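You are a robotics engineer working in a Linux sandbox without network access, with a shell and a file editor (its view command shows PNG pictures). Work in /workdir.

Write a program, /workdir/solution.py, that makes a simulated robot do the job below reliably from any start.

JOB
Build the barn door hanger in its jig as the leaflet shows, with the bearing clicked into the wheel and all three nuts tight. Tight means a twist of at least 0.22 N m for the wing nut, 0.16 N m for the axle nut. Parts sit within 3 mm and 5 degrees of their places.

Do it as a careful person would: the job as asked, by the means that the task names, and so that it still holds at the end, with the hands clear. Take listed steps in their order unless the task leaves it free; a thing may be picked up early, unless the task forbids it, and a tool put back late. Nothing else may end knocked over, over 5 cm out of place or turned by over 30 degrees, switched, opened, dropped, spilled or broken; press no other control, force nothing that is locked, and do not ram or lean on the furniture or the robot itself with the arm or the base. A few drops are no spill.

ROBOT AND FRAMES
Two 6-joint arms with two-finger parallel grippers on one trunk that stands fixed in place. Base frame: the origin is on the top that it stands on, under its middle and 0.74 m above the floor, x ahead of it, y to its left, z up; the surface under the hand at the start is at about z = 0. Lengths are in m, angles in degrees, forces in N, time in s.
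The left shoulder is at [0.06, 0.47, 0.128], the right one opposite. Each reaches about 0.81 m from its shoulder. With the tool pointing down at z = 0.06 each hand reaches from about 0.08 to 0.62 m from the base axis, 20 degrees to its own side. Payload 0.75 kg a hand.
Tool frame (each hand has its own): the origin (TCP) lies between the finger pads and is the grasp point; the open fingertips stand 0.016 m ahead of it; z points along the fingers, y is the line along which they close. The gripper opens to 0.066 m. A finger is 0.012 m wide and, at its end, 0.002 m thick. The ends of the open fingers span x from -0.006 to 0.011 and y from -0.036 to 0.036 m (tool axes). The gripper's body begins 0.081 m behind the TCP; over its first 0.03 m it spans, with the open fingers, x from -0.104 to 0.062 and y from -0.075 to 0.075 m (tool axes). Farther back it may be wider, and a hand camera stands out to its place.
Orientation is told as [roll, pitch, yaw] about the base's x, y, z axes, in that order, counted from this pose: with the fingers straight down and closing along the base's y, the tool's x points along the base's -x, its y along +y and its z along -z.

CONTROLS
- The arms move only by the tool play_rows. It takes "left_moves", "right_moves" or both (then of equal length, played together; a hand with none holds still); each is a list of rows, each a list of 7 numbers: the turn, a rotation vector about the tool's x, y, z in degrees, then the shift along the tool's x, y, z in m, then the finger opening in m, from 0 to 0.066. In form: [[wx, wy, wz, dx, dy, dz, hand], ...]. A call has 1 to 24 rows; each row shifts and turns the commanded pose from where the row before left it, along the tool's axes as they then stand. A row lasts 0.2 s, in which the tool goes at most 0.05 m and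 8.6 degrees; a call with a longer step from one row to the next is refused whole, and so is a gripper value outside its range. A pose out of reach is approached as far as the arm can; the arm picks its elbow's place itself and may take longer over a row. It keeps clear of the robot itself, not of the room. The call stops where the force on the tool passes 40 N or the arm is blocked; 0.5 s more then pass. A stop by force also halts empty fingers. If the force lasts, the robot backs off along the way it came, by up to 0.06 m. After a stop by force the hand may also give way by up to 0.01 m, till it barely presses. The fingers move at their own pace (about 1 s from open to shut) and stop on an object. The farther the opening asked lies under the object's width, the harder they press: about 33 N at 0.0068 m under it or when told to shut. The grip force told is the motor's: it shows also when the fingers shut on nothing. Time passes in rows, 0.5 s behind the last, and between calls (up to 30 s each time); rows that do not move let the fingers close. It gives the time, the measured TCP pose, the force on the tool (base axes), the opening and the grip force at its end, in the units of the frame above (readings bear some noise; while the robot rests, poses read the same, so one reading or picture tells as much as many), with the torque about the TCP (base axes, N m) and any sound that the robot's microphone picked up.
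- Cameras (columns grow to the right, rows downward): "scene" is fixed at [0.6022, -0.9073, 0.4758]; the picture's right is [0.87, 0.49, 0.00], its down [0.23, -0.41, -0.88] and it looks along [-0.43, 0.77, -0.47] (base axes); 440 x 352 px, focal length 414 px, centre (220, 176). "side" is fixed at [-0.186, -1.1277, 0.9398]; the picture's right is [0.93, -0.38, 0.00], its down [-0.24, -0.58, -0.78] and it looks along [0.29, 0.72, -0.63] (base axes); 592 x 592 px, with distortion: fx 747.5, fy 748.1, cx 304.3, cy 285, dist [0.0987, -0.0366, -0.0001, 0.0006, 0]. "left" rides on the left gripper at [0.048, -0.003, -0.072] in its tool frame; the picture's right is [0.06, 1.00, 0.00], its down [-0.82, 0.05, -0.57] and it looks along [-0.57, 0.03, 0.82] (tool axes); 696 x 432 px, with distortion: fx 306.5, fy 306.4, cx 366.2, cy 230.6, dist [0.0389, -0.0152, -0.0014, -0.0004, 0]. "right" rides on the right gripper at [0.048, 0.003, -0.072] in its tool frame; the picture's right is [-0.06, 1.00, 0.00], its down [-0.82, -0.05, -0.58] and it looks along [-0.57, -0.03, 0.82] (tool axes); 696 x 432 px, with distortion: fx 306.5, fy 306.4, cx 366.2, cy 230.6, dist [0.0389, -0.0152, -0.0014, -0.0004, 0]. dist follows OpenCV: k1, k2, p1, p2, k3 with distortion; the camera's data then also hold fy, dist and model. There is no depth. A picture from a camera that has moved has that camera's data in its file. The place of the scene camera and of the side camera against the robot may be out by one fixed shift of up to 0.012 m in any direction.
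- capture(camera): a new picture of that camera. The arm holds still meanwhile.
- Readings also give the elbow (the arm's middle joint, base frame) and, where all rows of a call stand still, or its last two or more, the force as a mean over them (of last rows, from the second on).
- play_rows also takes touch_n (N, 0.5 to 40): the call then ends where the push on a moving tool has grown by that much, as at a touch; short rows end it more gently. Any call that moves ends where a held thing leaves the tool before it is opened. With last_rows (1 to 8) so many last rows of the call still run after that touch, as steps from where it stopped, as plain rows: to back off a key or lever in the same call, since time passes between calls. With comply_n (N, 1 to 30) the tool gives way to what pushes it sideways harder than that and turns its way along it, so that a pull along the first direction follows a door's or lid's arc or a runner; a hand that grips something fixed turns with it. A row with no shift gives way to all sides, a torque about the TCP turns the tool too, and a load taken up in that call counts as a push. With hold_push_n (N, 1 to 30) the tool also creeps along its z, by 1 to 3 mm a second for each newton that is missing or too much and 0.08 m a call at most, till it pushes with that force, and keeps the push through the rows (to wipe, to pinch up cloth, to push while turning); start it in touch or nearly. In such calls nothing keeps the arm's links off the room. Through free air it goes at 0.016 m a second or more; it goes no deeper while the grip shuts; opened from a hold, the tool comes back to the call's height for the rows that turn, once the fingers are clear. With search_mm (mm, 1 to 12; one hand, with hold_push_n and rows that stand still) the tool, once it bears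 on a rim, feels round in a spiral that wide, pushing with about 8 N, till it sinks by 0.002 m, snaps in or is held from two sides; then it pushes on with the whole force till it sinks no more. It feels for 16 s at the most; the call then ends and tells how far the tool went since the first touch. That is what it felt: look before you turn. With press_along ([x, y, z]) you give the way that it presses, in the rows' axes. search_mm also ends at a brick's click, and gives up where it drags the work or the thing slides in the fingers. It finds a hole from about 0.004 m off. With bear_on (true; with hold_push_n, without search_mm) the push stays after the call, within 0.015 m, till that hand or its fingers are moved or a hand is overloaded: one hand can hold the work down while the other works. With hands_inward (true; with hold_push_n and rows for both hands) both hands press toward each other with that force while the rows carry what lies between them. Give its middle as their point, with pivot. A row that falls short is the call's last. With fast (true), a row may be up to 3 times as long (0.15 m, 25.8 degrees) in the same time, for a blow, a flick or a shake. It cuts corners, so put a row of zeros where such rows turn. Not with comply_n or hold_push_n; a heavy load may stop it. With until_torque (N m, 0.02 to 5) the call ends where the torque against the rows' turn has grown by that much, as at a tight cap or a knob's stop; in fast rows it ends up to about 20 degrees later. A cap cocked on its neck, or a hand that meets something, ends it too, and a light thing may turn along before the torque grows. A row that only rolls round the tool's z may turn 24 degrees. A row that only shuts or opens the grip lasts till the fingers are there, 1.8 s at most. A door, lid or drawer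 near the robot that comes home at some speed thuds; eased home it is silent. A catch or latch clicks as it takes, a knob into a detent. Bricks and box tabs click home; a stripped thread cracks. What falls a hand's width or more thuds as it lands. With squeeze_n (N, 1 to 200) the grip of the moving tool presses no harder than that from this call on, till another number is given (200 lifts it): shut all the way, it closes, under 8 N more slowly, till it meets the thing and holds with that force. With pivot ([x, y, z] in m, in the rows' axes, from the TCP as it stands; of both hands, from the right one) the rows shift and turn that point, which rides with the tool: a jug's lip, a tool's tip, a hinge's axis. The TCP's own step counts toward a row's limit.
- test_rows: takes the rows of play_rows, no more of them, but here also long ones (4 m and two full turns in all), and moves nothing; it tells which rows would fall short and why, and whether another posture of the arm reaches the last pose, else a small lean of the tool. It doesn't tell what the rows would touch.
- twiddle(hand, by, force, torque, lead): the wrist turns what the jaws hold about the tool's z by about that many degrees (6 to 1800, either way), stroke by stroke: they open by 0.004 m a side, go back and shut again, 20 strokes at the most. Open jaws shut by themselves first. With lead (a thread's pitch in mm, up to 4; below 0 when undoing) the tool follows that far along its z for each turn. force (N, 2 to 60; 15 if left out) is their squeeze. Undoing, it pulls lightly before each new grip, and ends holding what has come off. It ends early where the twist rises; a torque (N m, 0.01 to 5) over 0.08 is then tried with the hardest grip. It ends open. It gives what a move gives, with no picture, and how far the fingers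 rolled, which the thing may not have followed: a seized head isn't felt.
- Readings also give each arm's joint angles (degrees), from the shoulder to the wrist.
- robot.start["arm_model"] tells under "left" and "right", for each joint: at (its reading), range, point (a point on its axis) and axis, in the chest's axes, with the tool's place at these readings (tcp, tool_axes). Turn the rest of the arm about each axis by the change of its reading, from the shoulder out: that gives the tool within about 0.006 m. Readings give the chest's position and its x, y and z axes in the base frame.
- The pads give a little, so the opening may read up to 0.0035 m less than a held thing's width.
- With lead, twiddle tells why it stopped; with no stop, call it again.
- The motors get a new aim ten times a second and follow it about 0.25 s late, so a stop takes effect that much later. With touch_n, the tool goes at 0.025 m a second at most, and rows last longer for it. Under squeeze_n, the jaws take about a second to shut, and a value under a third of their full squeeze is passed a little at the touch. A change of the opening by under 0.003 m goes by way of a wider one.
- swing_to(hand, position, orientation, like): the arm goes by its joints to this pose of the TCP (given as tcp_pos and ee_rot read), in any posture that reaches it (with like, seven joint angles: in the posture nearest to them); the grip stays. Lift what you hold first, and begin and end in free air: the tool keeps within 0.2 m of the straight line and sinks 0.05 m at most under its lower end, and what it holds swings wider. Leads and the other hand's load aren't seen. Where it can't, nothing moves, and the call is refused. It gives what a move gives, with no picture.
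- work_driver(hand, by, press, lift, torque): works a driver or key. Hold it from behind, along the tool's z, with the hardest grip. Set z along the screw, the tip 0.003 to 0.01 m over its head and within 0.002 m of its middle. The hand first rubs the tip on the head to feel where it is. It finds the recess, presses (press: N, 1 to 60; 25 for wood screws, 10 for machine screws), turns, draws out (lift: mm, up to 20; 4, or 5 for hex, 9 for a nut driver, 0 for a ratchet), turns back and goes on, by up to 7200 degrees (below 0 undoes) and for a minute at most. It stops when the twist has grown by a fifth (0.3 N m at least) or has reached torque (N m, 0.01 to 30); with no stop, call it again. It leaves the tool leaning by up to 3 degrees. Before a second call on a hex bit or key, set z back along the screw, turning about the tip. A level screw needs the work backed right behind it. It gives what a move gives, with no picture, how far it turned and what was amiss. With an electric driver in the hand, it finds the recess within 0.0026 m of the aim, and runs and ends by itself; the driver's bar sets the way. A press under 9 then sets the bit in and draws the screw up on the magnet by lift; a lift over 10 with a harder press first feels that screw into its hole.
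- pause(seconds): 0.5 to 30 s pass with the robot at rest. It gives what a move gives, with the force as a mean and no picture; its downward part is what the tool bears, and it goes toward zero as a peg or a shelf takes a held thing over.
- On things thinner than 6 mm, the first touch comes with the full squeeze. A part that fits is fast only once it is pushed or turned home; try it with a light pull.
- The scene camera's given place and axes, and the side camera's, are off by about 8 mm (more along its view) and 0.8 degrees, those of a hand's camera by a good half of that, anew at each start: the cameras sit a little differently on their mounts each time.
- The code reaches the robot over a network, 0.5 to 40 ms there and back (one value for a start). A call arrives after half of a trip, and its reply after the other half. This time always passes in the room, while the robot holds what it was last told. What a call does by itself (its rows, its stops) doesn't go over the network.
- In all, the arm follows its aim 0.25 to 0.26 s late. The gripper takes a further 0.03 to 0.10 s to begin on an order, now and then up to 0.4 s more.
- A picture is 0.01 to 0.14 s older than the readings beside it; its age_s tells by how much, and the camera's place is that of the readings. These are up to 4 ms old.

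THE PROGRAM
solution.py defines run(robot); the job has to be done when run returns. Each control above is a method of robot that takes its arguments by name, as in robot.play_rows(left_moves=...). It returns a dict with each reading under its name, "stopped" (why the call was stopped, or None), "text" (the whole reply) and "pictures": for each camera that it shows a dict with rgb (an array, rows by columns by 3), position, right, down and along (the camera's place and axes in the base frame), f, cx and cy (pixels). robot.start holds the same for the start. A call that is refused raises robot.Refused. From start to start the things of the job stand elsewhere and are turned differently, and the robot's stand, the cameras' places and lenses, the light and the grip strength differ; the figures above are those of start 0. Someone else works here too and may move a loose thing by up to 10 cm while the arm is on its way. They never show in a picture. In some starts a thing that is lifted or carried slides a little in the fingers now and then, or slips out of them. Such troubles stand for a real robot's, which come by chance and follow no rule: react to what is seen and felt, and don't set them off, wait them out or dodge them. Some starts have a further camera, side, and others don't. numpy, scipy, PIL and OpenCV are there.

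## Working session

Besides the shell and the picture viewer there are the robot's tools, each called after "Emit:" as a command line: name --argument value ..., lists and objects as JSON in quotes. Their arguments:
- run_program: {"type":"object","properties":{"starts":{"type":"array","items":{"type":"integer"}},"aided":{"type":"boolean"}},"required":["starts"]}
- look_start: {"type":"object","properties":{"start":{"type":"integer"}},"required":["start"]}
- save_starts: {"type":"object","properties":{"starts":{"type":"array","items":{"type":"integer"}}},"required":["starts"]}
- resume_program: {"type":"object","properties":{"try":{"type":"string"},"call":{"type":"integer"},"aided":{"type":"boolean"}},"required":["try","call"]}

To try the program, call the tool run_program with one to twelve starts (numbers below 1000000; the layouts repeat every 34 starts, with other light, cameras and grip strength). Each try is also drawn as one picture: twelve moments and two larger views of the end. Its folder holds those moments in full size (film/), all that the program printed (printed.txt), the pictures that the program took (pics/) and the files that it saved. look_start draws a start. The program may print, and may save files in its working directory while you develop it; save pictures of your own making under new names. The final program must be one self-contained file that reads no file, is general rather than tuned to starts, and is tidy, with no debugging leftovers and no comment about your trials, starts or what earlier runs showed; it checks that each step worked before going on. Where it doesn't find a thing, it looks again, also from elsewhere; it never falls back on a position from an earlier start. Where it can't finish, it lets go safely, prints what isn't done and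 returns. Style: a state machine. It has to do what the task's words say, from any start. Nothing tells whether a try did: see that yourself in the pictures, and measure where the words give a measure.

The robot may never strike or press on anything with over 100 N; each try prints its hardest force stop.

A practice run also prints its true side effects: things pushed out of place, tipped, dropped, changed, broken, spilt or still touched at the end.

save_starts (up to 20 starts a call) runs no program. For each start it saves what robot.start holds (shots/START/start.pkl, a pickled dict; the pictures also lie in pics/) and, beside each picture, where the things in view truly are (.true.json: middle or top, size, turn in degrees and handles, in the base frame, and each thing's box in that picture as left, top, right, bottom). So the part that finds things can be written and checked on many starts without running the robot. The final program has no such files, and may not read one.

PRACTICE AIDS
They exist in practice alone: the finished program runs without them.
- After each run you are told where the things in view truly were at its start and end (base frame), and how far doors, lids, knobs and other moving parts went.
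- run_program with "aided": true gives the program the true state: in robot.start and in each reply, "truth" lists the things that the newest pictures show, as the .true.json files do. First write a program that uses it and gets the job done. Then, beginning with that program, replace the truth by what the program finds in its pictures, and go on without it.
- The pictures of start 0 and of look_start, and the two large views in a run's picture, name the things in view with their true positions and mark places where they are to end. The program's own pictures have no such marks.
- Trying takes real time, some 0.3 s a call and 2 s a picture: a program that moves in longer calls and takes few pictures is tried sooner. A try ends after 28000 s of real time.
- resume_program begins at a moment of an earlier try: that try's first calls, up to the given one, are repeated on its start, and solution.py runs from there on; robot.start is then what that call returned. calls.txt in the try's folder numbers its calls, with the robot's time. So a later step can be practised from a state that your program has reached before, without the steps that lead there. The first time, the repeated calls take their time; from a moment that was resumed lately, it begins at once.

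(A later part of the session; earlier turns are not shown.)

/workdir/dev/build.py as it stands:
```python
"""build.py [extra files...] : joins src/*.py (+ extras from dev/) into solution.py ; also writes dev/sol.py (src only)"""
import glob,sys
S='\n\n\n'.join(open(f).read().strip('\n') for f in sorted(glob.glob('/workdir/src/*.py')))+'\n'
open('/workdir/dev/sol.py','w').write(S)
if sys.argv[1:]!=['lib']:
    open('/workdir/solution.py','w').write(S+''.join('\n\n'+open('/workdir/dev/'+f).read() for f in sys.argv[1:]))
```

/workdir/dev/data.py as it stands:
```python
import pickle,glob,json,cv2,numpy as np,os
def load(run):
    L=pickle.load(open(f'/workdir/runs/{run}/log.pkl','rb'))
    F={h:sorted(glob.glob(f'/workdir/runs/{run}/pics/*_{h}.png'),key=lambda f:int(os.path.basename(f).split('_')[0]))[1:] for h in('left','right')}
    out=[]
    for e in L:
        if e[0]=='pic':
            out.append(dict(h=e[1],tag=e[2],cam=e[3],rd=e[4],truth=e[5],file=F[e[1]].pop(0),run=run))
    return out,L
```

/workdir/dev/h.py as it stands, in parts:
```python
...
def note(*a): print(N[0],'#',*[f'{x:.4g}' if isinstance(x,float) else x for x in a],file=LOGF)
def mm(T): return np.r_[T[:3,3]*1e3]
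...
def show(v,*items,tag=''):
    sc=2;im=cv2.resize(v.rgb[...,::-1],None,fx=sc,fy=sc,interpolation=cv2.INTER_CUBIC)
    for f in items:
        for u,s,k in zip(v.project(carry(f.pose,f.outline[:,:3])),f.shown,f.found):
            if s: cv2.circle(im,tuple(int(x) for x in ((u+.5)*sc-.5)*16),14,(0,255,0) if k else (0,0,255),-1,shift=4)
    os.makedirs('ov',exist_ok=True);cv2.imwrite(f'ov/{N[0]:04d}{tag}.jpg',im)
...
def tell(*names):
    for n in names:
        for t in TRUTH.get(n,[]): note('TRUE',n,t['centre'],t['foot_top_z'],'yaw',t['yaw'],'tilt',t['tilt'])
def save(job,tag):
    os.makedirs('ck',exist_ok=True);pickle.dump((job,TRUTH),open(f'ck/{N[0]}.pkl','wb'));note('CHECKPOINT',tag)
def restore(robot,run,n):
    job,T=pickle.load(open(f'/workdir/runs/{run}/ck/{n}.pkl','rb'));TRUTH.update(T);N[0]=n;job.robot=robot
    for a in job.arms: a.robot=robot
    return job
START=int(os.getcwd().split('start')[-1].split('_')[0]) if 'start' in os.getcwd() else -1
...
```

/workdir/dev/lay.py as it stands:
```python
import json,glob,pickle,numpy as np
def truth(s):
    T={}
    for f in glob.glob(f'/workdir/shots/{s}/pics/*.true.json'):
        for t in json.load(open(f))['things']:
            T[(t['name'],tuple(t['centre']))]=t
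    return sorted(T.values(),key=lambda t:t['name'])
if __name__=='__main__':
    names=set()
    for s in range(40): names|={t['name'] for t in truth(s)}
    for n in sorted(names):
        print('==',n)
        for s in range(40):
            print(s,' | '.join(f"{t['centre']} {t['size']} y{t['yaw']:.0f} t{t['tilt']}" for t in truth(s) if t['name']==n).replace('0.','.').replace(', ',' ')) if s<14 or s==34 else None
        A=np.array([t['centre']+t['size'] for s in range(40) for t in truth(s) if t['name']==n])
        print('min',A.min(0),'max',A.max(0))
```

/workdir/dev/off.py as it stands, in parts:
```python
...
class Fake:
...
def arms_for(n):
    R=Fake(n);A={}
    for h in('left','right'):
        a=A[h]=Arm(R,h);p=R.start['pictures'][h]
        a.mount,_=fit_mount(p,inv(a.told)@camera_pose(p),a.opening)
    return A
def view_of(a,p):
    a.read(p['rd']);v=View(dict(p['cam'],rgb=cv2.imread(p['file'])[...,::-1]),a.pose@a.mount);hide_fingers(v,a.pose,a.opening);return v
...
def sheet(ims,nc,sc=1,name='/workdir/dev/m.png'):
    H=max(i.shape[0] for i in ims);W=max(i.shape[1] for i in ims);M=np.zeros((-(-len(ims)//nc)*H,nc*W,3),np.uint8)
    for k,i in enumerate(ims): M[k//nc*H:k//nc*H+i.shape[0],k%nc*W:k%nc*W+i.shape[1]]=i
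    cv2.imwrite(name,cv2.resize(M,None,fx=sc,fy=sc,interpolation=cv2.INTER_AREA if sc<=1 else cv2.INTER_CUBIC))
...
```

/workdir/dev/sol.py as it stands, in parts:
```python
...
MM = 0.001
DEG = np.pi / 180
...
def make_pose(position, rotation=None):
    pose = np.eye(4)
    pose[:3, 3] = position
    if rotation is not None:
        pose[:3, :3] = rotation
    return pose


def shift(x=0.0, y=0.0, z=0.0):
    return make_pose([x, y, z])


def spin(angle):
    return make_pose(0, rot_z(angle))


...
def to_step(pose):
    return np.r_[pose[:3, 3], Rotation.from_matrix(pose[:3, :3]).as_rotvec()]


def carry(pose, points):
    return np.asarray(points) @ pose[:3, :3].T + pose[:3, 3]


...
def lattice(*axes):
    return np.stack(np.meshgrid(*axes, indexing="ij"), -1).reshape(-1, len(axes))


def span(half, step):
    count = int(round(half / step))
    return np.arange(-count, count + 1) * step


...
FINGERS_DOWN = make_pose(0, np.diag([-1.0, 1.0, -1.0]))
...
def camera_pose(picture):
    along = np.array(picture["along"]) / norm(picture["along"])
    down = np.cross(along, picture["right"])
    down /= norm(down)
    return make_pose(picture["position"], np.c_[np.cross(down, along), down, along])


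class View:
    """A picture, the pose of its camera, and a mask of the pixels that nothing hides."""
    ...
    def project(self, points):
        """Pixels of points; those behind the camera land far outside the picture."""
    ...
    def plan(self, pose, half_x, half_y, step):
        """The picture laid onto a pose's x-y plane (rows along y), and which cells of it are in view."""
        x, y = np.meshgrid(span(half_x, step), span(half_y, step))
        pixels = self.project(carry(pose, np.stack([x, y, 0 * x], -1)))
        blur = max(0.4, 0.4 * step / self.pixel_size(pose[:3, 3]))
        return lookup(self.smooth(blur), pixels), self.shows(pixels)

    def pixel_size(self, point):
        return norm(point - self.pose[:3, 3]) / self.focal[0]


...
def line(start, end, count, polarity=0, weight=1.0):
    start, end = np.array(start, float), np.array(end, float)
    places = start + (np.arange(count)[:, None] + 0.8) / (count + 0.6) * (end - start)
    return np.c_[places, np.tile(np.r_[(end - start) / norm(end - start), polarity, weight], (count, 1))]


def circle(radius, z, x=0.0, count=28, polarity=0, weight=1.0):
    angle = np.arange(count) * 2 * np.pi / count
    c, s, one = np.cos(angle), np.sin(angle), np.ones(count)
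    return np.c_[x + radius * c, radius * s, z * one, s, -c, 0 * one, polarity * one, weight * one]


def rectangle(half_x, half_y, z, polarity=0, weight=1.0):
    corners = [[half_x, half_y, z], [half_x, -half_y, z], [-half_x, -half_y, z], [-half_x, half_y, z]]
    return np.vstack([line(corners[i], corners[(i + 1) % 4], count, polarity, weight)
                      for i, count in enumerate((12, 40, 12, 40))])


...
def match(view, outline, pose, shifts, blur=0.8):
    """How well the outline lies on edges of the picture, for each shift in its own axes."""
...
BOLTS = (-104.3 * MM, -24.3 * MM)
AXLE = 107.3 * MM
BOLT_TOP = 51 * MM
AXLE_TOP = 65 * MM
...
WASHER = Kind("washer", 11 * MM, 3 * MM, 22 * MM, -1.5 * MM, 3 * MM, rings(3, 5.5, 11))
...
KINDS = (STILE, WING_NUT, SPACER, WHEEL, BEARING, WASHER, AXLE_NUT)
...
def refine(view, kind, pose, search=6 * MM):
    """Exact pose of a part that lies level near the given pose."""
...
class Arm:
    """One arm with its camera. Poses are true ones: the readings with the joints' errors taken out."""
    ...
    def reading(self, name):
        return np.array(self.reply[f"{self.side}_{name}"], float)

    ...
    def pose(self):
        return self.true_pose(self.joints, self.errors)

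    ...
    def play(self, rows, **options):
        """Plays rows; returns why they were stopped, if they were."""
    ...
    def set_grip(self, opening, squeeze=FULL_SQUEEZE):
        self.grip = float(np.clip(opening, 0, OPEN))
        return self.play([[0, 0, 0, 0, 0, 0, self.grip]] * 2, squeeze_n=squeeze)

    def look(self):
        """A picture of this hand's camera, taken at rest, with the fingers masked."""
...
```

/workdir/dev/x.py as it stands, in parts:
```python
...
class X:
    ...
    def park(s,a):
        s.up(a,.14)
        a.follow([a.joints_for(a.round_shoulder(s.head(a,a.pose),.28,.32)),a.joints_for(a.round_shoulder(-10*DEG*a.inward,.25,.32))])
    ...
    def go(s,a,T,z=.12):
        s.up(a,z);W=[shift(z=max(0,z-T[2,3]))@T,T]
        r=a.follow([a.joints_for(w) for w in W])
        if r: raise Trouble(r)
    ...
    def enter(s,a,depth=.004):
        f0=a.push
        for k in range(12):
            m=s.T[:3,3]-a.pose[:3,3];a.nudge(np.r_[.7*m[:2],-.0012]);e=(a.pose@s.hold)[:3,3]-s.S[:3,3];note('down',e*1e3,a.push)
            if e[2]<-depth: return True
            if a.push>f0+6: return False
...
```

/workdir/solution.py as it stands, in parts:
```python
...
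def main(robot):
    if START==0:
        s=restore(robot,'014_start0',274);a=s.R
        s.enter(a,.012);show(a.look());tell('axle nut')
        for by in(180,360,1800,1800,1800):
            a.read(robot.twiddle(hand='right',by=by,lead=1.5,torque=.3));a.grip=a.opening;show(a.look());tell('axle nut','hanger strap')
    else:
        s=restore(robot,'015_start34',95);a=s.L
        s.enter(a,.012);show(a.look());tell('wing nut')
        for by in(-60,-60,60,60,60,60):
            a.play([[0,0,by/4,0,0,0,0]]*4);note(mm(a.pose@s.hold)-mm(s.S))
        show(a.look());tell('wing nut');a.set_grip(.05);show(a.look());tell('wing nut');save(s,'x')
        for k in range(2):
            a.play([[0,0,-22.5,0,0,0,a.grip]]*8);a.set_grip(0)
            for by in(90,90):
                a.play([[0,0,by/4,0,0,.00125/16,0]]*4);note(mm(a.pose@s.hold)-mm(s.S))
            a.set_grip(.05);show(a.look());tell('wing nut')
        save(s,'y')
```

```bash
cd /workdir && for r in $(ls -d runs/* | tail -2); do grep -vE 'nudge|look|0.139, 0.135' $r/log.txt | cut -c1-520; done
```

```text
275 # down [ 0.29  0.6  -5.6 ] 9.8
277 # TRUE axle nut [0.195, -0.207, 0.065] [0.058, 0.072] yaw -25 tilt 0
278 328s r  twiddle | 203.8 -212.7 60.7 | 1.6 -2.8 -112.1 |F -1 -0 1 |T -0.08 |g 65.5 0 {'by': 180, 'lead': 1.5, 'torque': 0.3} {'fingers rolled': '153.0', 'strokes': '5'}
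280 # TRUE axle nut [0.195, -0.207, 0.064] [0.057, 0.071] yaw -176 tilt 0
280 # TRUE hanger strap [0.195, -0.1, 0.039] [0.012, 0.065] yaw -90 tilt 0
281 392s r  twiddle | 203.7 -212.5 51.4 | 1.4 -3.1 -112.4 |F 0 4 2 |T -0.06 |g 65.9 0 {'by': 360, 'lead': 1.5, 'torque': 0.3} {'fingers rolled': '125.0', 'strokes': '3'}
283 # TRUE axle nut [0.195, -0.207, 0.064] [0.057, 0.071] yaw -176 tilt 0
283 # TRUE hanger strap [0.195, -0.1, 0.039] [0.012, 0.065] yaw -90 tilt 0
284 442s r  twiddle | 207.5 -211.6 54.1 | -1.5 -2.8 -103.5 |F 0 3 4 |T -0.04 |g 43.3 15 {'by': 1800, 'lead': 1.5, 'torque': 0.3} {'stopped': 'the grip shut on nothing', 'heard': 'pop'}
286 # TRUE axle nut [0.195, -0.206, 0.064] [0.057, 0.071] yaw -176 tilt 0
286 # TRUE hanger strap [0.195, -0.099, 0.039] [0.012, 0.065] yaw -90 tilt 0
287 452s r  twiddle | 207.4 -211.7 54.3 | -1.7 -2.8 -103.5 |F -0 -0 4 |T 0.00 |g 43.3 15 {'by': 1800, 'lead': 1.5, 'torque': 0.3} {'stopped': 'the jaws are shut, and hold nothing'}
289 # TRUE axle nut [0.195, -0.206, 0.064] [0.057, 0.071] yaw -176 tilt 0
289 # TRUE hanger strap [0.195, -0.099, 0.039] [0.012, 0.065] yaw -90 tilt 0
290 462s r  twiddle | 207.5 -210.9 54.5 | -1.6 -2.5 -103.4 |F 1 2 5 |T -0.01 |g 43.3 15 {'by': 1800, 'lead': 1.5, 'torque': 0.3} {'stopped': 'the jaws are shut, and hold nothing'}
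292 # TRUE axle nut [0.195, -0.206, 0.064] [0.057, 0.071] yaw -176 tilt 0
292 # TRUE hanger strap [0.195, -0.099, 0.039] [0.012, 0.065] yaw -90 tilt 0
96 # down [ 0.23  0.39 -4.64] 0.9
97 # down [ 0.06  0.33 -5.75] 2.2
98 # down [ 0.07  0.24 -6.75] 6.7
99 # down [ 0.18 -0.09 -7.25] 10.1
101 # TRUE wing nut [0.195, 0.005, 0.053] [0.043, 0.063] yaw -76 tilt 0
102 96s l  4 | 195.3 0.7 59.9 | 0.9 -3.2 -21.6 |F 6 1 8 |T -2.76 |g 23.6 22  
102 # [-0.05  0.44 -8.43]
103 97s l  4 | 196.0 -1.1 60.1 | 0.8 -4.2 -19.0 |F 1 -2 0 |T -0.42 |g 27.0 21  {'stopped': 'stopped in row 3 (left hand): the arm was blocked; the commanded pose is now the measured one'}
103 # [ 0.94 -1.43 -8.35]
104 98s l  4 | 193.6 -0.4 60.5 | 3.2 -1.3 -78.1 |F -2 6 -2 |T 0.05 |g 14.8 21  
104 # [-0.65  0.35 -7.83]
105 100s l  4 | 193.2 -0.3 60.3 | 2.6 2.1 -138.0 |F 1 -2 3 |T 0.14 |g 14.6 21  
105 # [ 0.45  0.1  -7.97]
106 101s l  4 | 193.1 0.4 60.1 | -0.8 3.2 162.2 |F -0 -0 3 |T 0.17 |g 14.6 21  
106 # [ 0.78 -0.61 -8.15]
107 102s l  4 | 193.9 1.0 60.1 | -3.2 1.2 108.7 |F 1 -6 5 |T 0.16 |g 14.6 21  {'left hand out of reach, approached as far as the arm can': 'row 4 (row 4: joint 6 at its end (1 is at the shoulder); short by 0.001 m and 6.0 degrees)'}
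107 # [ 0.71 -1.06 -8.18]
109 # TRUE wing nut [0.195, 0.004, 0.053] [0.043, 0.063] yaw 87 tilt 0
110 105s l set_grip 2 | 195.2 -1.1 59.9 | -3.4 1.9 108.3 |F 1 -3 0 |T 0.12 |g 49.5 0 {'squeeze_n': 200} 
112 # TRUE wing nut [0.196, 0.004, 0.053] [0.043, 0.063] yaw 87 tilt 0
112 # CHECKPOINT x
113 108s l  8 | 195.0 -0.1 60.1 | 3.5 -1.6 -72.7 |F 2 -6 1 |T -0.06 |g 49.5 0  
114 109s l set_grip 2 | 194.4 -0.7 60.0 | 3.4 -1.8 -72.2 |F 0 -0 -1 |T 0.02 |g 14.6 21 {'squeeze_n': 200} 
115 110s l  4 | 193.7 -0.3 59.5 | 1.6 3.4 -161.6 |F -0 1 1 |T 0.13 |g 14.6 21  
115 # [ 1.45 -0.37 -8.79]
116 112s l  4 | 193.9 0.4 59.5 | -3.5 1.5 108.5 |F -0 4 1 |T 0.07 |g 14.6 21  
116 # [ 0.84 -1.69 -8.81]
117 113s l set_grip 2 | 194.4 0.2 59.5 | -3.6 1.5 108.0 |F -1 2 1 |T 0.10 |g 50.6 0 {'squeeze_n': 200} 
119 # TRUE wing nut [0.195, 0.004, 0.052] [0.042, 0.062] yaw -93 tilt 0
120 116s l  8 | 194.1 0.2 59.5 | 3.5 -1.4 -73.0 |F -1 3 1 |T -0.12 |g 50.6 0  
121 118s l set_grip 2 | 194.3 -0.1 59.5 | 3.4 -1.6 -72.2 |F -1 -0 1 |T 0.11 |g 14.6 21 {'squeeze_n': 200} 
122 119s l  4 | 194.1 0.0 59.3 | 1.6 3.3 -161.2 |F -0 2 -0 |T 0.18 |g 14.4 21  
122 # [ 1.82 -0.07 -8.98]
123 120s l  4 | 194.3 0.0 59.1 | -3.4 1.6 108.8 |F -0 0 1 |T 0.13 |g 14.4 21  
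123 # [ 1.23 -2.13 -9.2 ]
124 122s l set_grip 2 | 194.7 -0.9 59.2 | -3.5 1.8 107.9 |F 2 -4 1 |T 0.12 |g 50.4 0 {'squeeze_n': 200} 
126 # TRUE wing nut [0.195, 0.004, 0.052] [0.042, 0.062] yaw 87 tilt 0
126 # CHECKPOINT y
```

```bash
cd /workdir && cat > dev/e1.py <<'E'
def main(robot):
    if START==0:
        s=restore(robot,'014_start0',274);a=s.R;s.enter(a,.012);a.play([[0,0,15,0,0,0,0]]*8);n,w,p=16,.038,.0015
    else:
        s=restore(robot,'017_start34',126);a=s.L;n,w,p=12,.05,.00125
    for k in range(20):
        a.set_grip(w);a.play([[0,0,-15,0,0,0,a.grip]]*n);a.set_grip(0)
        r=a.play([[0,0,15,0,0,0,0]]*n,until_torque=.15);a.play([[0,0,0,0,0,p*n/24,0]]*2);note(mm(a.pose@s.hold)[2],a.joints[5]/DEG)
        if r and k>3: break
    a.set_grip(w);show(a.look());tell(s.kind.name);save(s,'snug');a.play([[0,0,-15,0,0,0,a.grip]]*(12 if a.joints[5]>20*DEG else 0));a.set_grip(0)
    for k in range(50):
        a.play([[0,0,3,0,0,0,0]])
        if abs(a.reading('wrist_torque')[2])>3 or a.reply.get('heard'): break
    a.set_grip(w);show(a.look());tell(s.kind.name,'hanger strap')
E
python3 dev/build.py h.py x.py e1.py
```

```text
(no output)
```

Emit:
resume_program --try "014_start0" --call 274 --aided true

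```text
start 0: the program ran to its end; ended at 428 s after 105 calls; force stops 0; side effects: hanger wheel is still touched; picture: runs/018_start0/film.png
truly, at the start (base frame, m): door stile middle [0.427, 0.069, 0.01], turned 115.0 degrees; spacer middle [0.222, -0.354, 0.005], turned -58.0 degrees; roller wheel middle [0.051, -0.293, 0.008], turned -180.0 degrees; washer middle [0.195, -0.425, 0.015], turned -90.0 degrees; wing nut middle [0.184, 0.324, 0.01], turned 31.0 degrees; wing nut middle [0.139, 0.135, 0.01], turned -94.0 degrees; ball bearing middle [0.291, -0.438, 0.005], turned -31.0 degrees; axle nut middle [0.115, -0.185, 0.007], turned -89.0 degrees; hanger strap middle [0.195, -0.099, 0.039], turned -90.0 degrees; leaflet middle [0.52, -0.419, 0.133], turned -96.0 degrees
truly, at the end (base frame, m): door stile middle [0.427, 0.069, 0.01], turned 115.0 degrees; roller wheel middle [0.195, -0.205, 0.035], turned -89.0 degrees; washer middle [0.195, -0.205, 0.047], turned 90.0 degrees; wing nut middle [0.184, 0.324, 0.01], turned 31.0 degrees; wing nut middle [0.139, 0.135, 0.01], turned -94.0 degrees; ball bearing middle [0.195, -0.205, 0.041], turned 60.0 degrees; axle nut middle [0.195, -0.206, 0.056], turned -26.0 degrees; hanger strap middle [0.195, -0.099, 0.039], turned -90.0 degrees; leaflet middle [0.52, -0.419, 0.133], turned -96.0 degrees
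```

Emit:
resume_program --try "017_start34" --call 126 --aided true

```text
start 34: the program ran to its end; ended at 267 s after 100 calls; force stops 0; side effects: none; picture: runs/019_start34/film.png
truly, at the start (base frame, m): door stile middle [0.427, 0.069, 0.01], turned 115.0 degrees; spacer middle [0.222, -0.354, 0.005], turned -58.0 degrees; roller wheel middle [0.051, -0.293, 0.008], turned -180.0 degrees; washer middle [0.195, -0.425, 0.015], turned -90.0 degrees; wing nut middle [0.184, 0.324, 0.01], turned 31.0 degrees; wing nut middle [0.139, 0.135, 0.01], turned -94.0 degrees; ball bearing middle [0.291, -0.438, 0.005], turned -31.0 degrees; axle nut middle [0.115, -0.185, 0.007], turned -89.0 degrees; hanger strap middle [0.195, -0.099, 0.039], turned -90.0 degrees; leaflet middle [0.52, -0.419, 0.133], turned -96.0 degrees
truly, at the end (base frame, m): door stile middle [0.194, -0.015, 0.026], turned -90.0 degrees; spacer middle [0.222, -0.354, 0.005], turned -58.0 degrees; roller wheel middle [0.051, -0.293, 0.008], turned -180.0 degrees; washer middle [0.195, -0.425, 0.015], turned -90.0 degrees; wing nut middle [0.195, 0.004, 0.046], turned 161.0 degrees; wing nut middle [0.139, 0.135, 0.01], turned -94.0 degrees; ball bearing middle [0.291, -0.438, 0.005], turned -31.0 degrees; axle nut middle [0.115, -0.185, 0.007], turned -89.0 degrees; hanger strap middle [0.195, -0.1, 0.039], turned -90.0 degrees; leaflet middle [0.52, -0.419, 0.133], turned -96.0 degrees
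```

```bash
cd /workdir && for r in $(ls -d runs/* | tail -2); do sed '/CHECKPOINT snug/q' $r/log.txt| grep -vE 'nudge|look|0.139, 0.135|set_grip| 1[26] .*[0-9]  $|^[0-9]+ # [0-9]'  | sed "s/{'until_torque': 0.15}//" | cut -c1-260; sed -n '/CHECKPOINT snug/,$p' $r/log.txt | awk -F'|' '/\|/{split($3,a," ");printf "%s:%s%s; ",a[3],substr($5,3),substr($6,3)} /#/{print}'; done
```

```text
275 # down [ 0.08  0.9  -5.7 ] 9.6
276 265s r  8 | 199.9 -211.7 71.2 | 0.2 -3.0 -56.2 |F 2 6 3 |T 0.11 |g 28.9 33  
280 278s r  16 | 199.5 -212.7 68.6 | 0.0 -3.2 -55.5 |F 0 2 -0 |T 0.17 |g 27.7 33  
281 279s r  2 | 199.7 -212.9 68.1 | -0.1 -3.1 -55.9 |F -0 4 3 |T 0.08 |g 27.7 34  
285 291s r  16 | 198.8 -212.1 66.0 | 0.0 -3.0 -56.0 |F -1 1 -1 |T 0.11 |g 28.9 33  
286 292s r  2 | 198.8 -212.2 66.0 | 0.0 -3.0 -56.4 |F 0 2 -0 |T 0.08 |g 28.9 33  
290 304s r  16 | 199.9 -213.4 64.5 | -0.1 -3.3 -56.0 |F 3 6 0 |T 0.18 |g 27.7 33  
291 305s r  2 | 199.9 -213.4 64.4 | -0.1 -3.3 -56.1 |F 3 6 3 |T 0.09 |g 27.7 33  
295 317s r  16 | 199.2 -212.6 63.0 | 0.0 -3.0 -56.2 |F 1 5 -0 |T 0.09 |g 28.9 33  
296 318s r  2 | 199.3 -212.6 63.0 | 0.1 -3.1 -56.6 |F 0 3 2 |T 0.07 |g 28.9 33  
300 330s r  16 | 199.0 -212.6 61.1 | 0.0 -3.1 -56.3 |F 1 2 1 |T 0.10 |g 27.7 33  
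301 331s r  2 | 199.1 -212.6 61.0 | 0.0 -3.1 -56.4 |F 0 3 3 |T 0.04 |g 27.7 33  
305 342s r  16 | 198.5 -211.5 58.0 | 0.1 -3.0 -55.7 |F -0 4 -2 |T 0.18 |g 28.9 33  
306 343s r  2 | 198.6 -211.5 58.0 | 0.1 -3.0 -56.0 |F 0 3 -0 |T 0.13 |g 28.9 33  
310 356s r  16 | 197.2 -209.5 56.9 | 0.3 -2.6 -55.1 |F -0 7 -0 |T 0.25 |g 28.1 33  
311 357s r  2 | 197.2 -209.5 56.9 | 0.3 -2.6 -55.4 |F 0 7 0 |T 0.20 |g 28.1 33  
315 370s r  16 | 198.3 -211.1 56.5 | 0.3 -2.9 -55.5 |F -1 4 1 |T 0.17 |g 28.9 33  
316 371s r  2 | 198.3 -211.1 56.5 | 0.3 -2.9 -55.8 |F -1 3 5 |T 0.14 |g 28.9 33  
320 382s r  16 | 198.1 -212.6 56.6 | -2.7 -1.4 11.0 |F 0 -0 1 |T -0.30 |g 28.5 33  {'stopped': 'stopped in row 13 (right hand): the torque grew by the amount asked; the commanded pose is now the measured one'}
321 383s r  2 | 198.2 -212.6 56.6 | -2.7 -1.4 11.3 |F -2 -1 6 |T -0.22 |g 28.1 32  
324 # TRUE axle nut [0.195, -0.207, 0.056] [0.049, 0.063] yaw -26 tilt 0
324 # CHECKPOINT snug
324 # CHECKPOINT snug
-168.9:-0.19 38.2 0  ; -168.4:-0.12 28.5 33 {'squeeze_n': 200} ; -170.5:0.16 28.5 33  ; -173.0:0.30 28.5 33  ; -176.1:0.34 28.9 33  ; -178.6:0.41 28.9 33  ; 178.1:0.44 28.9 33  ; 175.1:0.39 28.9 33  ; 171.7:0.23 28.9 33  ; 168.5:0.32 28.5 33  ; 165.6:0.30 28.5 34  ; 162.5:0.21 28.1 33  ; 159.8:0.26 28.1 33  ; 156.5:0.33 28.1 34  ; 153.2:0.23 28.1 33  ; 150.8:0.36 28.1 33  ; 147.8:0.37 28.5 33  ; 145.0:0.39 28.5 33  ; 141.6:0.27 28.5 33  ; 138.6:0.44 28.1 34  ; 136.0:0.48 28.5 33  ; 132.9:0.42 28.1 34  ; 130.0:0.43 28.1 33  ; 126.1:0.20 28.1 33  ; 123.1:0.20 28.1 32  ; 120.2:0.22 28.1 33  ; 117.3:0.25 28.1 32  ; 114.4:0.28 28.1 33  ; 111.8:0.43 28.5 33  ; 108.8:0.37 28.5 33  ; 105.4:0.31 28.1 33  ; 102.9:0.33 28.1 32  ; 99.9:0.44 28.1 34  ; 97.0:0.42 28.1 33  ; 93.6:0.41 28.1 34  ; 90.5:0.29 28.1 33  ;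 87.5:0.28 28.1 33  ; 84.7:0.29 28.1 33  ; 81.7:0.31 28.1 33  ; 78.8:0.34 28.1 33  ; 75.8:0.46 28.5 33  ; 72.9:0.52 28.5 33  ; 69.6:0.35 28.1 33  ; 66.8:0.34 28.1 33  ; 64.1:0.37 28.1 33  ; 60.9:0.25 28.1 33  ; 57.9:0.34 28.1 32  ; 54.6:0.19 28.1 33  ; 51.8:0.27 28.1 33  ; 48.3:0.16 28.1 33  ; 46.3:0.30 28.1 33  ; 43.2:0.38 28.1 33  ; 43.2:0.07 38.2 0 {'squeeze_n': 200} ; 43.2:0.06 38.2 0  ; 379 # TRUE axle nut [0.195, -0.206, 0.056] [0.049, 0.063] yaw -26 tilt 0
379 # TRUE hanger strap [0.195, -0.099, 0.039] [0.012, 0.065] yaw -90 tilt 0
130 132s l  12 | 194.3 -0.3 58.3 | -3.4 1.7 108.5 |F -0 2 1 |T 0.11 |g 14.4 21  
131 133s l  2 | 194.4 -0.3 58.3 | -3.4 1.7 108.3 |F 1 -4 3 |T 0.12 |g 14.4 21  
135 143s l  12 | 194.1 0.3 57.6 | -3.4 1.5 108.4 |F 0 -3 2 |T 0.11 |g 14.6 21  
136 144s l  2 | 194.1 0.3 57.6 | -3.4 1.5 108.2 |F -2 6 1 |T 0.06 |g 14.6 21  
140 154s l  12 | 194.2 0.1 57.0 | -3.4 1.6 108.6 |F -2 9 -1 |T 0.12 |g 14.4 21  
141 155s l  2 | 194.2 0.1 57.0 | -3.4 1.6 108.0 |F -1 1 2 |T 0.11 |g 14.4 21  
145 165s l  12 | 193.8 0.9 55.8 | -3.5 1.4 108.5 |F -1 -1 2 |T 0.15 |g 14.6 21  
146 166s l  2 | 193.8 0.9 55.8 | -3.6 1.4 108.1 |F -1 1 4 |T 0.16 |g 14.6 22  
150 175s l  12 | 194.1 0.1 54.7 | -3.4 1.6 108.2 |F -3 8 0 |T 0.17 |g 14.4 21  
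151 176s l  2 | 194.1 0.1 54.7 | -3.4 1.6 108.2 |F -2 9 2 |T 0.15 |g 14.4 21  
155 185s l  12 | 193.9 0.5 53.7 | -3.4 1.4 108.2 |F -1 0 3 |T 0.15 |g 14.6 20  
156 186s l  2 | 193.9 0.5 53.7 | -3.4 1.4 108.1 |F -2 4 4 |T 0.15 |g 14.6 21  
160 196s l  12 | 194.0 0.4 52.8 | -3.4 1.5 108.2 |F -0 -1 5 |T 0.14 |g 14.6 21  
161 197s l  2 | 194.0 0.3 52.8 | -3.4 1.5 108.1 |F 0 -2 5 |T 0.11 |g 14.6 21  
165 206s l  12 | 194.0 0.8 52.0 | -3.4 1.4 108.2 |F -1 -2 6 |T 0.13 |g 14.6 21  
166 207s l  2 | 194.0 0.8 52.0 | -3.4 1.4 108.2 |F -2 6 5 |T 0.06 |g 14.6 21  
170 218s l  12 | 193.8 1.0 52.2 | -3.4 1.3 108.7 |F -1 4 5 |T 0.20 |g 14.8 21  
171 218s l  2 | 193.8 1.0 52.2 | -3.5 1.3 108.2 |F -1 1 8 |T 0.20 |g 14.8 21  
175 226s l  12 | 192.5 -1.6 52.3 | 3.3 1.6 -129.7 |F -1 4 -2 |T -0.08 |g 15.1 21  {'stopped': 'stopped in row 5 (left hand): the torque grew by the amount asked; the commanded pose is now the measured one'}
176 227s l  2 | 192.5 -1.5 52.3 | 3.3 1.6 -129.4 |F -0 3 0 |T -0.12 |g 14.9 20  
179 # TRUE wing nut [0.195, 0.005, 0.046] [0.036, 0.056] yaw -98 tilt 0
179 # CHECKPOINT snug
179 # CHECKPOINT snug
50.5:-0.14 50.0 0  ; 51.5:0.14 14.9 21 {'squeeze_n': 200} ; 49.4:0.56 15.1 21  ; 46.5:0.57 15.5 21  ; 43.7:0.65 15.5 21  ; 41.0:0.72 15.5 21  ; 38.2:0.79 15.7 21  ; 35.2:0.79 15.7 21  ; 31.5:0.49 16.2 21  ; 28.2:0.48 16.9 21  ; 25.5:0.54 17.5 21  ; 23.2:0.87 17.6 21  ; 20.5:0.96 17.6 20  ; 17.5:0.99 17.8 21  ; 15.2:1.15 17.8 21  ; 12.1:1.22 17.8 21  ; 9.2:1.29 18.0 21  ; 6.5:1.34 18.2 20  ; 3.4:1.39 18.2 21  ; 0.4:1.47 18.4 21  ; -2.2:1.49 18.4 20  ; -5.3:1.56 18.4 20  ; -8.2:1.62 18.5 21  ; -10.9:1.71 18.7 21  ; -13.8:1.75 18.7 21  ; -16.9:1.83 18.9 21  ; -19.6:1.93 19.1 21  ; -22.4:1.93 19.3 21  ; -25.7:2.03 19.3 22  ; -28.3:2.09 19.4 21  ; -31.0:2.20 19.6 20  ; -33.7:2.23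 19.8 21  ; -36.7:2.35 20.0 21  ; -39.5:2.35 20.2 21  ; -42.4:2.47 20.3 21  ; -45.2:2.55 20.5 21  ; -48.3:2.54 20.7 21  ; -51.3:2.67 20.9 21  ; -54.0:2.70 21.1 21  ; -56.8:2.80 21.2 22  ; -59.8:2.89 21.4 21  ; -62.6:2.90 21.6 21  ; -65.6:2.96 21.8 21  ; -68.1:3.08 22.0 21  ; -74.7:0.08 49.9 0 {'squeeze_n': 200} ; -74.7:0.07 49.9 0  ; 226 # TRUE wing nut [0.195, 0.004, 0.046] [0.036, 0.056] yaw 161 tilt 0
226 # TRUE wing nut [0.139, 0.135, 0.01] [0.0, 0.02] yaw -94 tilt 0
226 # TRUE hanger strap [0.195, -0.1, 0.039] [0.012, 0.065] yaw -90 tilt 0
```

```bash
cd /workdir && cat > dev/t_pole.py <<'E'
from off import *
from lay import truth
ims=[]
HB=np.array([[0,0,-.03,.035],[0,.045,-.1,.035],[0,-.045,-.1,.035],[.045,0,-.095,.03],[-.075,0,-.11,.035],[-.125,0,-.165,.05]])
for s,c in((13,'side'),(13,'scene'),(26,'scene'),(7,'scene'),(2,'scene'),(5,'scene'),(3,'scene'),(1,'side')):
    R=Fake(s);p=R.start['pictures'][c];v=View(p,camera_pose(p));im=v.rgb[...,::-1].copy()
    def ball(P,r,col): u=v.project(np.array([P]))[0];cv2.circle(im,(int(u[0]),int(u[1])),int(r/v.pixel_size(P)),col,1)
    for z in(.02,.1,.2,.3,.4,.5): ball(np.array([-max(0,z-.05)*.46,0,z]),.03 if z>.05 else .048,(0,255,0))
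    for h in('left','right'):
        a=Arm(R,h)
        for b in HB: ball(carry(a.told,b[:3]),b[3],(0,255,255))
    ims.append(im[:352,:440] if c=='scene' else im[:352,50:490])
sheet(ims,4)
E
python3 dev/t_pole.py
cat > dev/e2.py <<'E'
def main(robot):
    s=X(robot);a=s.L;s.park(s.R)
    for x,y in((.07,.079),(.03,.075),(-.07,.05),(0,0.02),(0.06,.30),(0.06,.34)):
      s.go(a,shift(.15,.2,.1)@spin(-90*DEG)@FINGERS_DOWN);out=[]
      for yaw in range(-240,61,30):
        T=shift(x,y,.06)@spin(yaw*DEG)@FINGERS_DOWN;M=make_pose(a.told[:3,3],T[:3,:3]);R=[to_step(inv(a.told)@M),to_step(inv(M)@T)]
        r=robot.test_rows(left_moves=[[*map(float,d[3:]/DEG),*map(float,d[:3]),.03] for d in R]);out.append(str(yaw)+':'+r['text'][:150].replace('left hand would fall short',''))
      note(x,y,*out,sep='') if 0 else note(x,y,'\n'+'\n'.join(out))
E
python3 dev/build.py h.py x.py e2.py
```

```text
(no output)
```

View /workdir/dev/m.png

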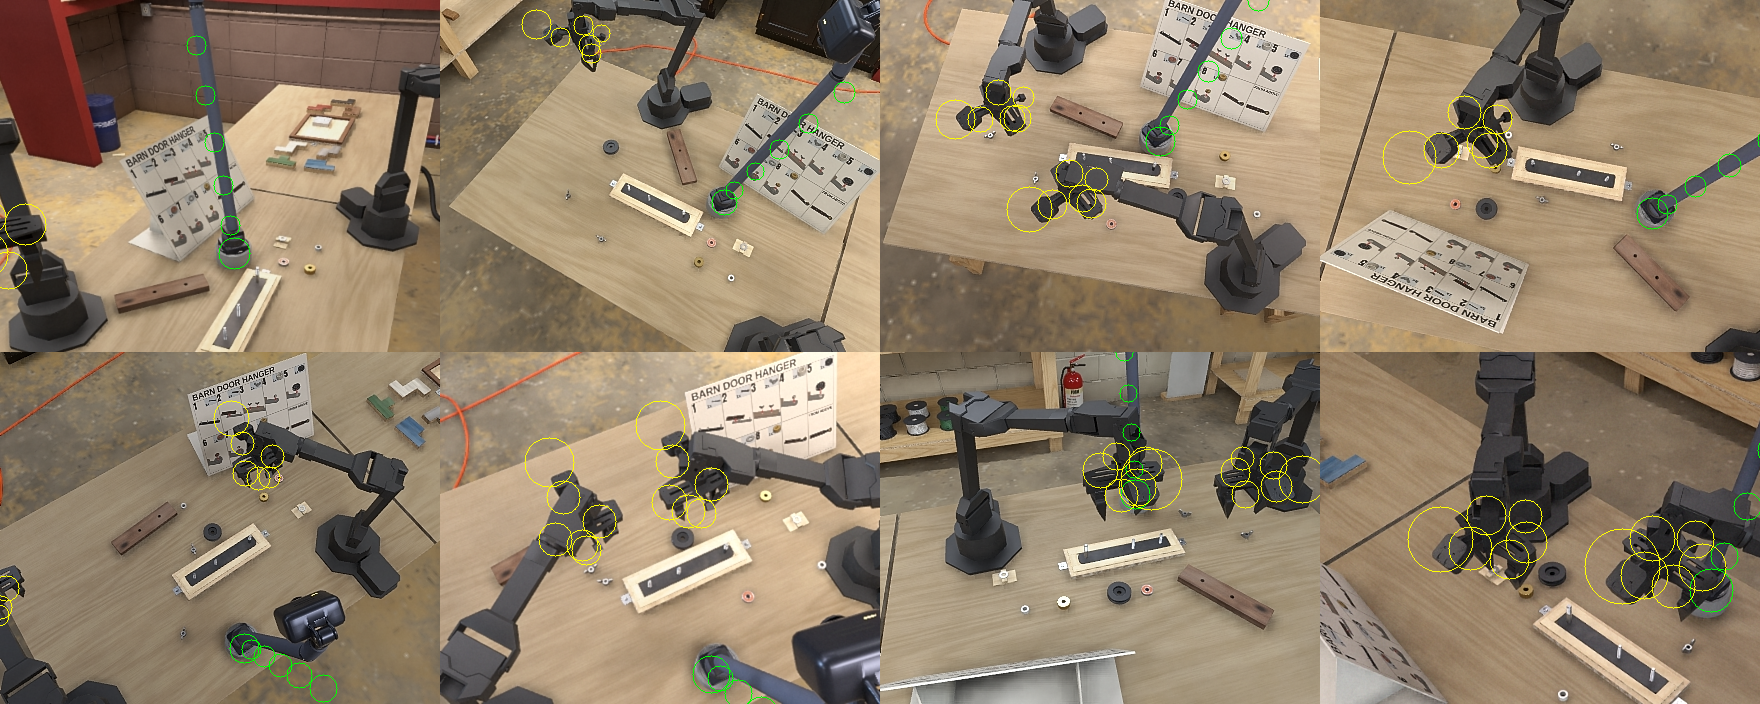

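Emit:
run_program --starts '[0]' --aided true

```text
start 0: the program ran to its end; ended at 15 s after 78 calls; force stops 0; side effects: none; picture: runs/020_start0/film.png
truly, at the start (base frame, m): door stile middle [0.427, 0.069, 0.01], turned 115.0 degrees; spacer middle [0.222, -0.354, 0.005], turned -58.0 degrees; roller wheel middle [0.051, -0.293, 0.008], turned -180.0 degrees; washer middle [0.195, -0.425, 0.015], turned -90.0 degrees; wing nut middle [0.184, 0.324, 0.01], turned 31.0 degrees; wing nut middle [0.139, 0.135, 0.01], turned -94.0 degrees; ball bearing middle [0.291, -0.438, 0.005], turned -31.0 degrees; axle nut middle [0.115, -0.185, 0.007], turned -89.0 degrees; hanger strap middle [0.195, -0.099, 0.039], turned -90.0 degrees; leaflet middle [0.52, -0.419, 0.133], turned -96.0 degrees
truly, at the end (base frame, m): door stile middle [0.427, 0.069, 0.01], turned 115.0 degrees; spacer middle [0.222, -0.354, 0.005], turned -58.0 degrees; roller wheel middle [0.051, -0.293, 0.008], turned -180.0 degrees; washer middle [0.195, -0.425, 0.015], turned -90.0 degrees; wing nut middle [0.184, 0.324, 0.01], turned 31.0 degrees; wing nut middle [0.139, 0.135, 0.01], turned -94.0 degrees; ball bearing middle [0.291, -0.438, 0.005], turned -31.0 degrees; axle nut middle [0.115, -0.185, 0.007], turned -89.0 degrees; hanger strap middle [0.195, -0.099, 0.039], turned -90.0 degrees; leaflet middle [0.52, -0.419, 0.133], turned -96.0 degrees
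```

```bash
cd /workdir && grep -vE 'test_rows|\|' runs/020_start0/log.txt | awk -F: '/#/{printf "\n%s\n",$0;last="";next}{k=$1;$1="";gsub(/[0-9.]+/,"");if($0!=last)printf "\n  %s:",substr($0,1,110);last=$0;printf " %s",k}'
```

```text
13 # 0.07 0.079 

   every row is in reach: -240 -210 -180
     row  (row   the arm would meet the robot's body; short by  m and  degrees; no clear posture reaches the las: -150
   every row is in reach: -120 -90 -60 -30 0 30 60
26 # 0.03 0.075 

     row  (row   the arm would meet the robot's body; short by  m and  degrees; no clear posture reaches the las: -240 -210 -180 -150 -120
   every row is in reach: -90 -60
     row  (row   the arm would meet the robot's body; short by  m and  degrees; no clear posture reaches the las: -30 0 30
   every row is in reach: 60
39 # -0.07 0.05 

     row  (row   the arm would meet the robot's body; short by  m and  degrees; no clear posture reaches the las: -240 -210 -180 -150 -120 -90 -60 -30 0 30 60
52 # 0 0.02 

     row  (row   the arm would meet the robot's body; short by  m and  degrees; no clear posture reaches the las: -240 -210 -180 -150 -120 -90 -60
     row  (row   the arm would meet the robot's body; short by  m and  degrees; no clear posture reaches the las: -30
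     row  (row   the arm would meet the robot's body; short by  m and  degrees; no clear posture reaches the las: 0 30 60
65 # 0.06 0.3 

   every row is in reach: -240 -210 -180 -150 -120 -90 -60 -30 0 30 60
78 # 0.06 0.34 

     row  (row   the arm would meet the robot's body; short by  m and  degrees; no clear posture reaches the las: -240 -210 -180 -150 -120
   every row is in reach: -90
     row  (row   the arm would meet the robot's body; short by  m and  degrees; no clear posture reaches the las: -60 -30 0 30 60
```

```bash
cd /workdir && cat >> dev/off.py <<'E'
def pics(run):
    P=pickle.load(open(f'/workdir/runs/{run}/pics.pkl','rb'));F={}
    for h in('left','right','side','scene'):
        F[h]=sorted(glob.glob(f'/workdir/runs/{run}/pics/*_{h}.png'),key=lambda f:int(os.path.basename(f).split('_')[0]));F[h]=F[h][len(F[h])-sum(p[1]==h for p in P):]
    return {n:dict(h=h,cam=c,rd=rd,file=F[h].pop(0)) for n,h,c,rd in P}
E
cat > dev/t_z.py <<'E'
from off import *
ims=[]
def top(a,p,P,half,step,items):
    v=view_of(a,p);im,_=v.plan(P,half,half,step);im=np.uint8(im[::-1,:,::-1]).copy();c=im.shape[0]//2
    for k in range(-40,41): 
        x=int(c+k*MM/step)
        if step<.1*MM or k%5==0: cv2.line(im,(x,0),(x,12 if k%5==0 else 6),(0,255,0));cv2.line(im,(0,x),(12 if k%5==0 else 6,x),(0,255,0))
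    for o in items:
        W=carry(P,o[:,:3]);e=v.pose[:3,3];Q=carry(inv(P),e+(W-e)*((P[2,3]-e[2])/(W[:,2]-e[2]))[:,None])
        for q in Q: cv2.circle(im,(int(c+q[0]/step),int(c-q[1]/step)),1,(0,0,255),-1)
    ims.append(im)
a=arms_for(0)['right'];a.errors=np.array([0,-.55,-.28,2.38,-.85,-.91,.03,.08,-.65])*np.r_[[DEG]*8,MM];P=pics('014_start0')
J=shift(.195,-.099)@spin(-90*DEG)
def stud(a,p,x,t,r):
    v=view_of(a,p);S=J@shift(x,0,t);o=circle(r-.95*MM,0,count=40);sh=lattice(span(.004,.0002),span(.004,.0002),[0]);S=S@make_pose(sh[match(v,o,S,sh).argmax()])
    top(a,p,S,.012,.00006,[o,circle(r,-.003,count=40)])
stud(a,P[192],AXLE,AXLE_TOP,.005);stud(a,P[260],AXLE,AXLE_TOP,.005)
v=view_of(a,P[196]);W=refine(v,WASHER,shift(.195,-.425,.013)@spin(-90*DEG),.014).pose
top(a,P[196],W,.04,.0002,[rectangle(.007,.018,0),rectangle(.03,.02,-.009)]);top(a,P[211],W,.04,.0002,[rectangle(.007,.018,0),rectangle(.03,.02,-.009)])
a=arms_for(34)['left'];a.errors=np.array([0,-.03,.04,-1.94,.26,-.07,-.03,.01,-.07])*np.r_[[DEG]*8,MM];P=pics('015_start34')
stud(a,P[81],BOLTS[0],BOLT_TOP,.004)
for f in('015_start34/ov/0034','019_start34/ov/0179','018_start0/ov/0324'): ims.append(cv2.resize(cv2.imread(f'/workdir/runs/{f}.jpg')[:,264:1128] if '0034' in f else cv2.imread(f'/workdir/runs/{f}.jpg')[100:600,460:960],(400,400),interpolation=cv2.INTER_AREA))
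sheet(ims,4)
from lay import truth
for s in range(34):
    T=[(t['name'],min(np.hypot(t['centre'][0]-.06,t['centre'][1]-y) for y in(-.47,.47))) for t in truth(s) if t['name'] in [k.name for k in KINDS]]
    o=[f'{n} {d:.3f}' for n,d in T if d>.55 or d<.14]
    if o: print(s,o)
E
python3 dev/t_z.py
```

```text
1 ['ball bearing 0.631']
2 ['door stile 0.600', 'spacer 0.557']
5 ['spacer 0.117']
8 ['door stile 0.589', 'spacer 0.117']
9 ['door stile 0.555']
10 ['washer 0.127']
11 ['door stile 0.610']
13 ['wing nut 0.592']
14 ['door stile 0.577']
20 ['door stile 0.564']
23 ['washer 0.136']
24 ['washer 0.135']
25 ['roller wheel 0.565']
28 ['washer 0.121']
32 ['door stile 0.608']
```

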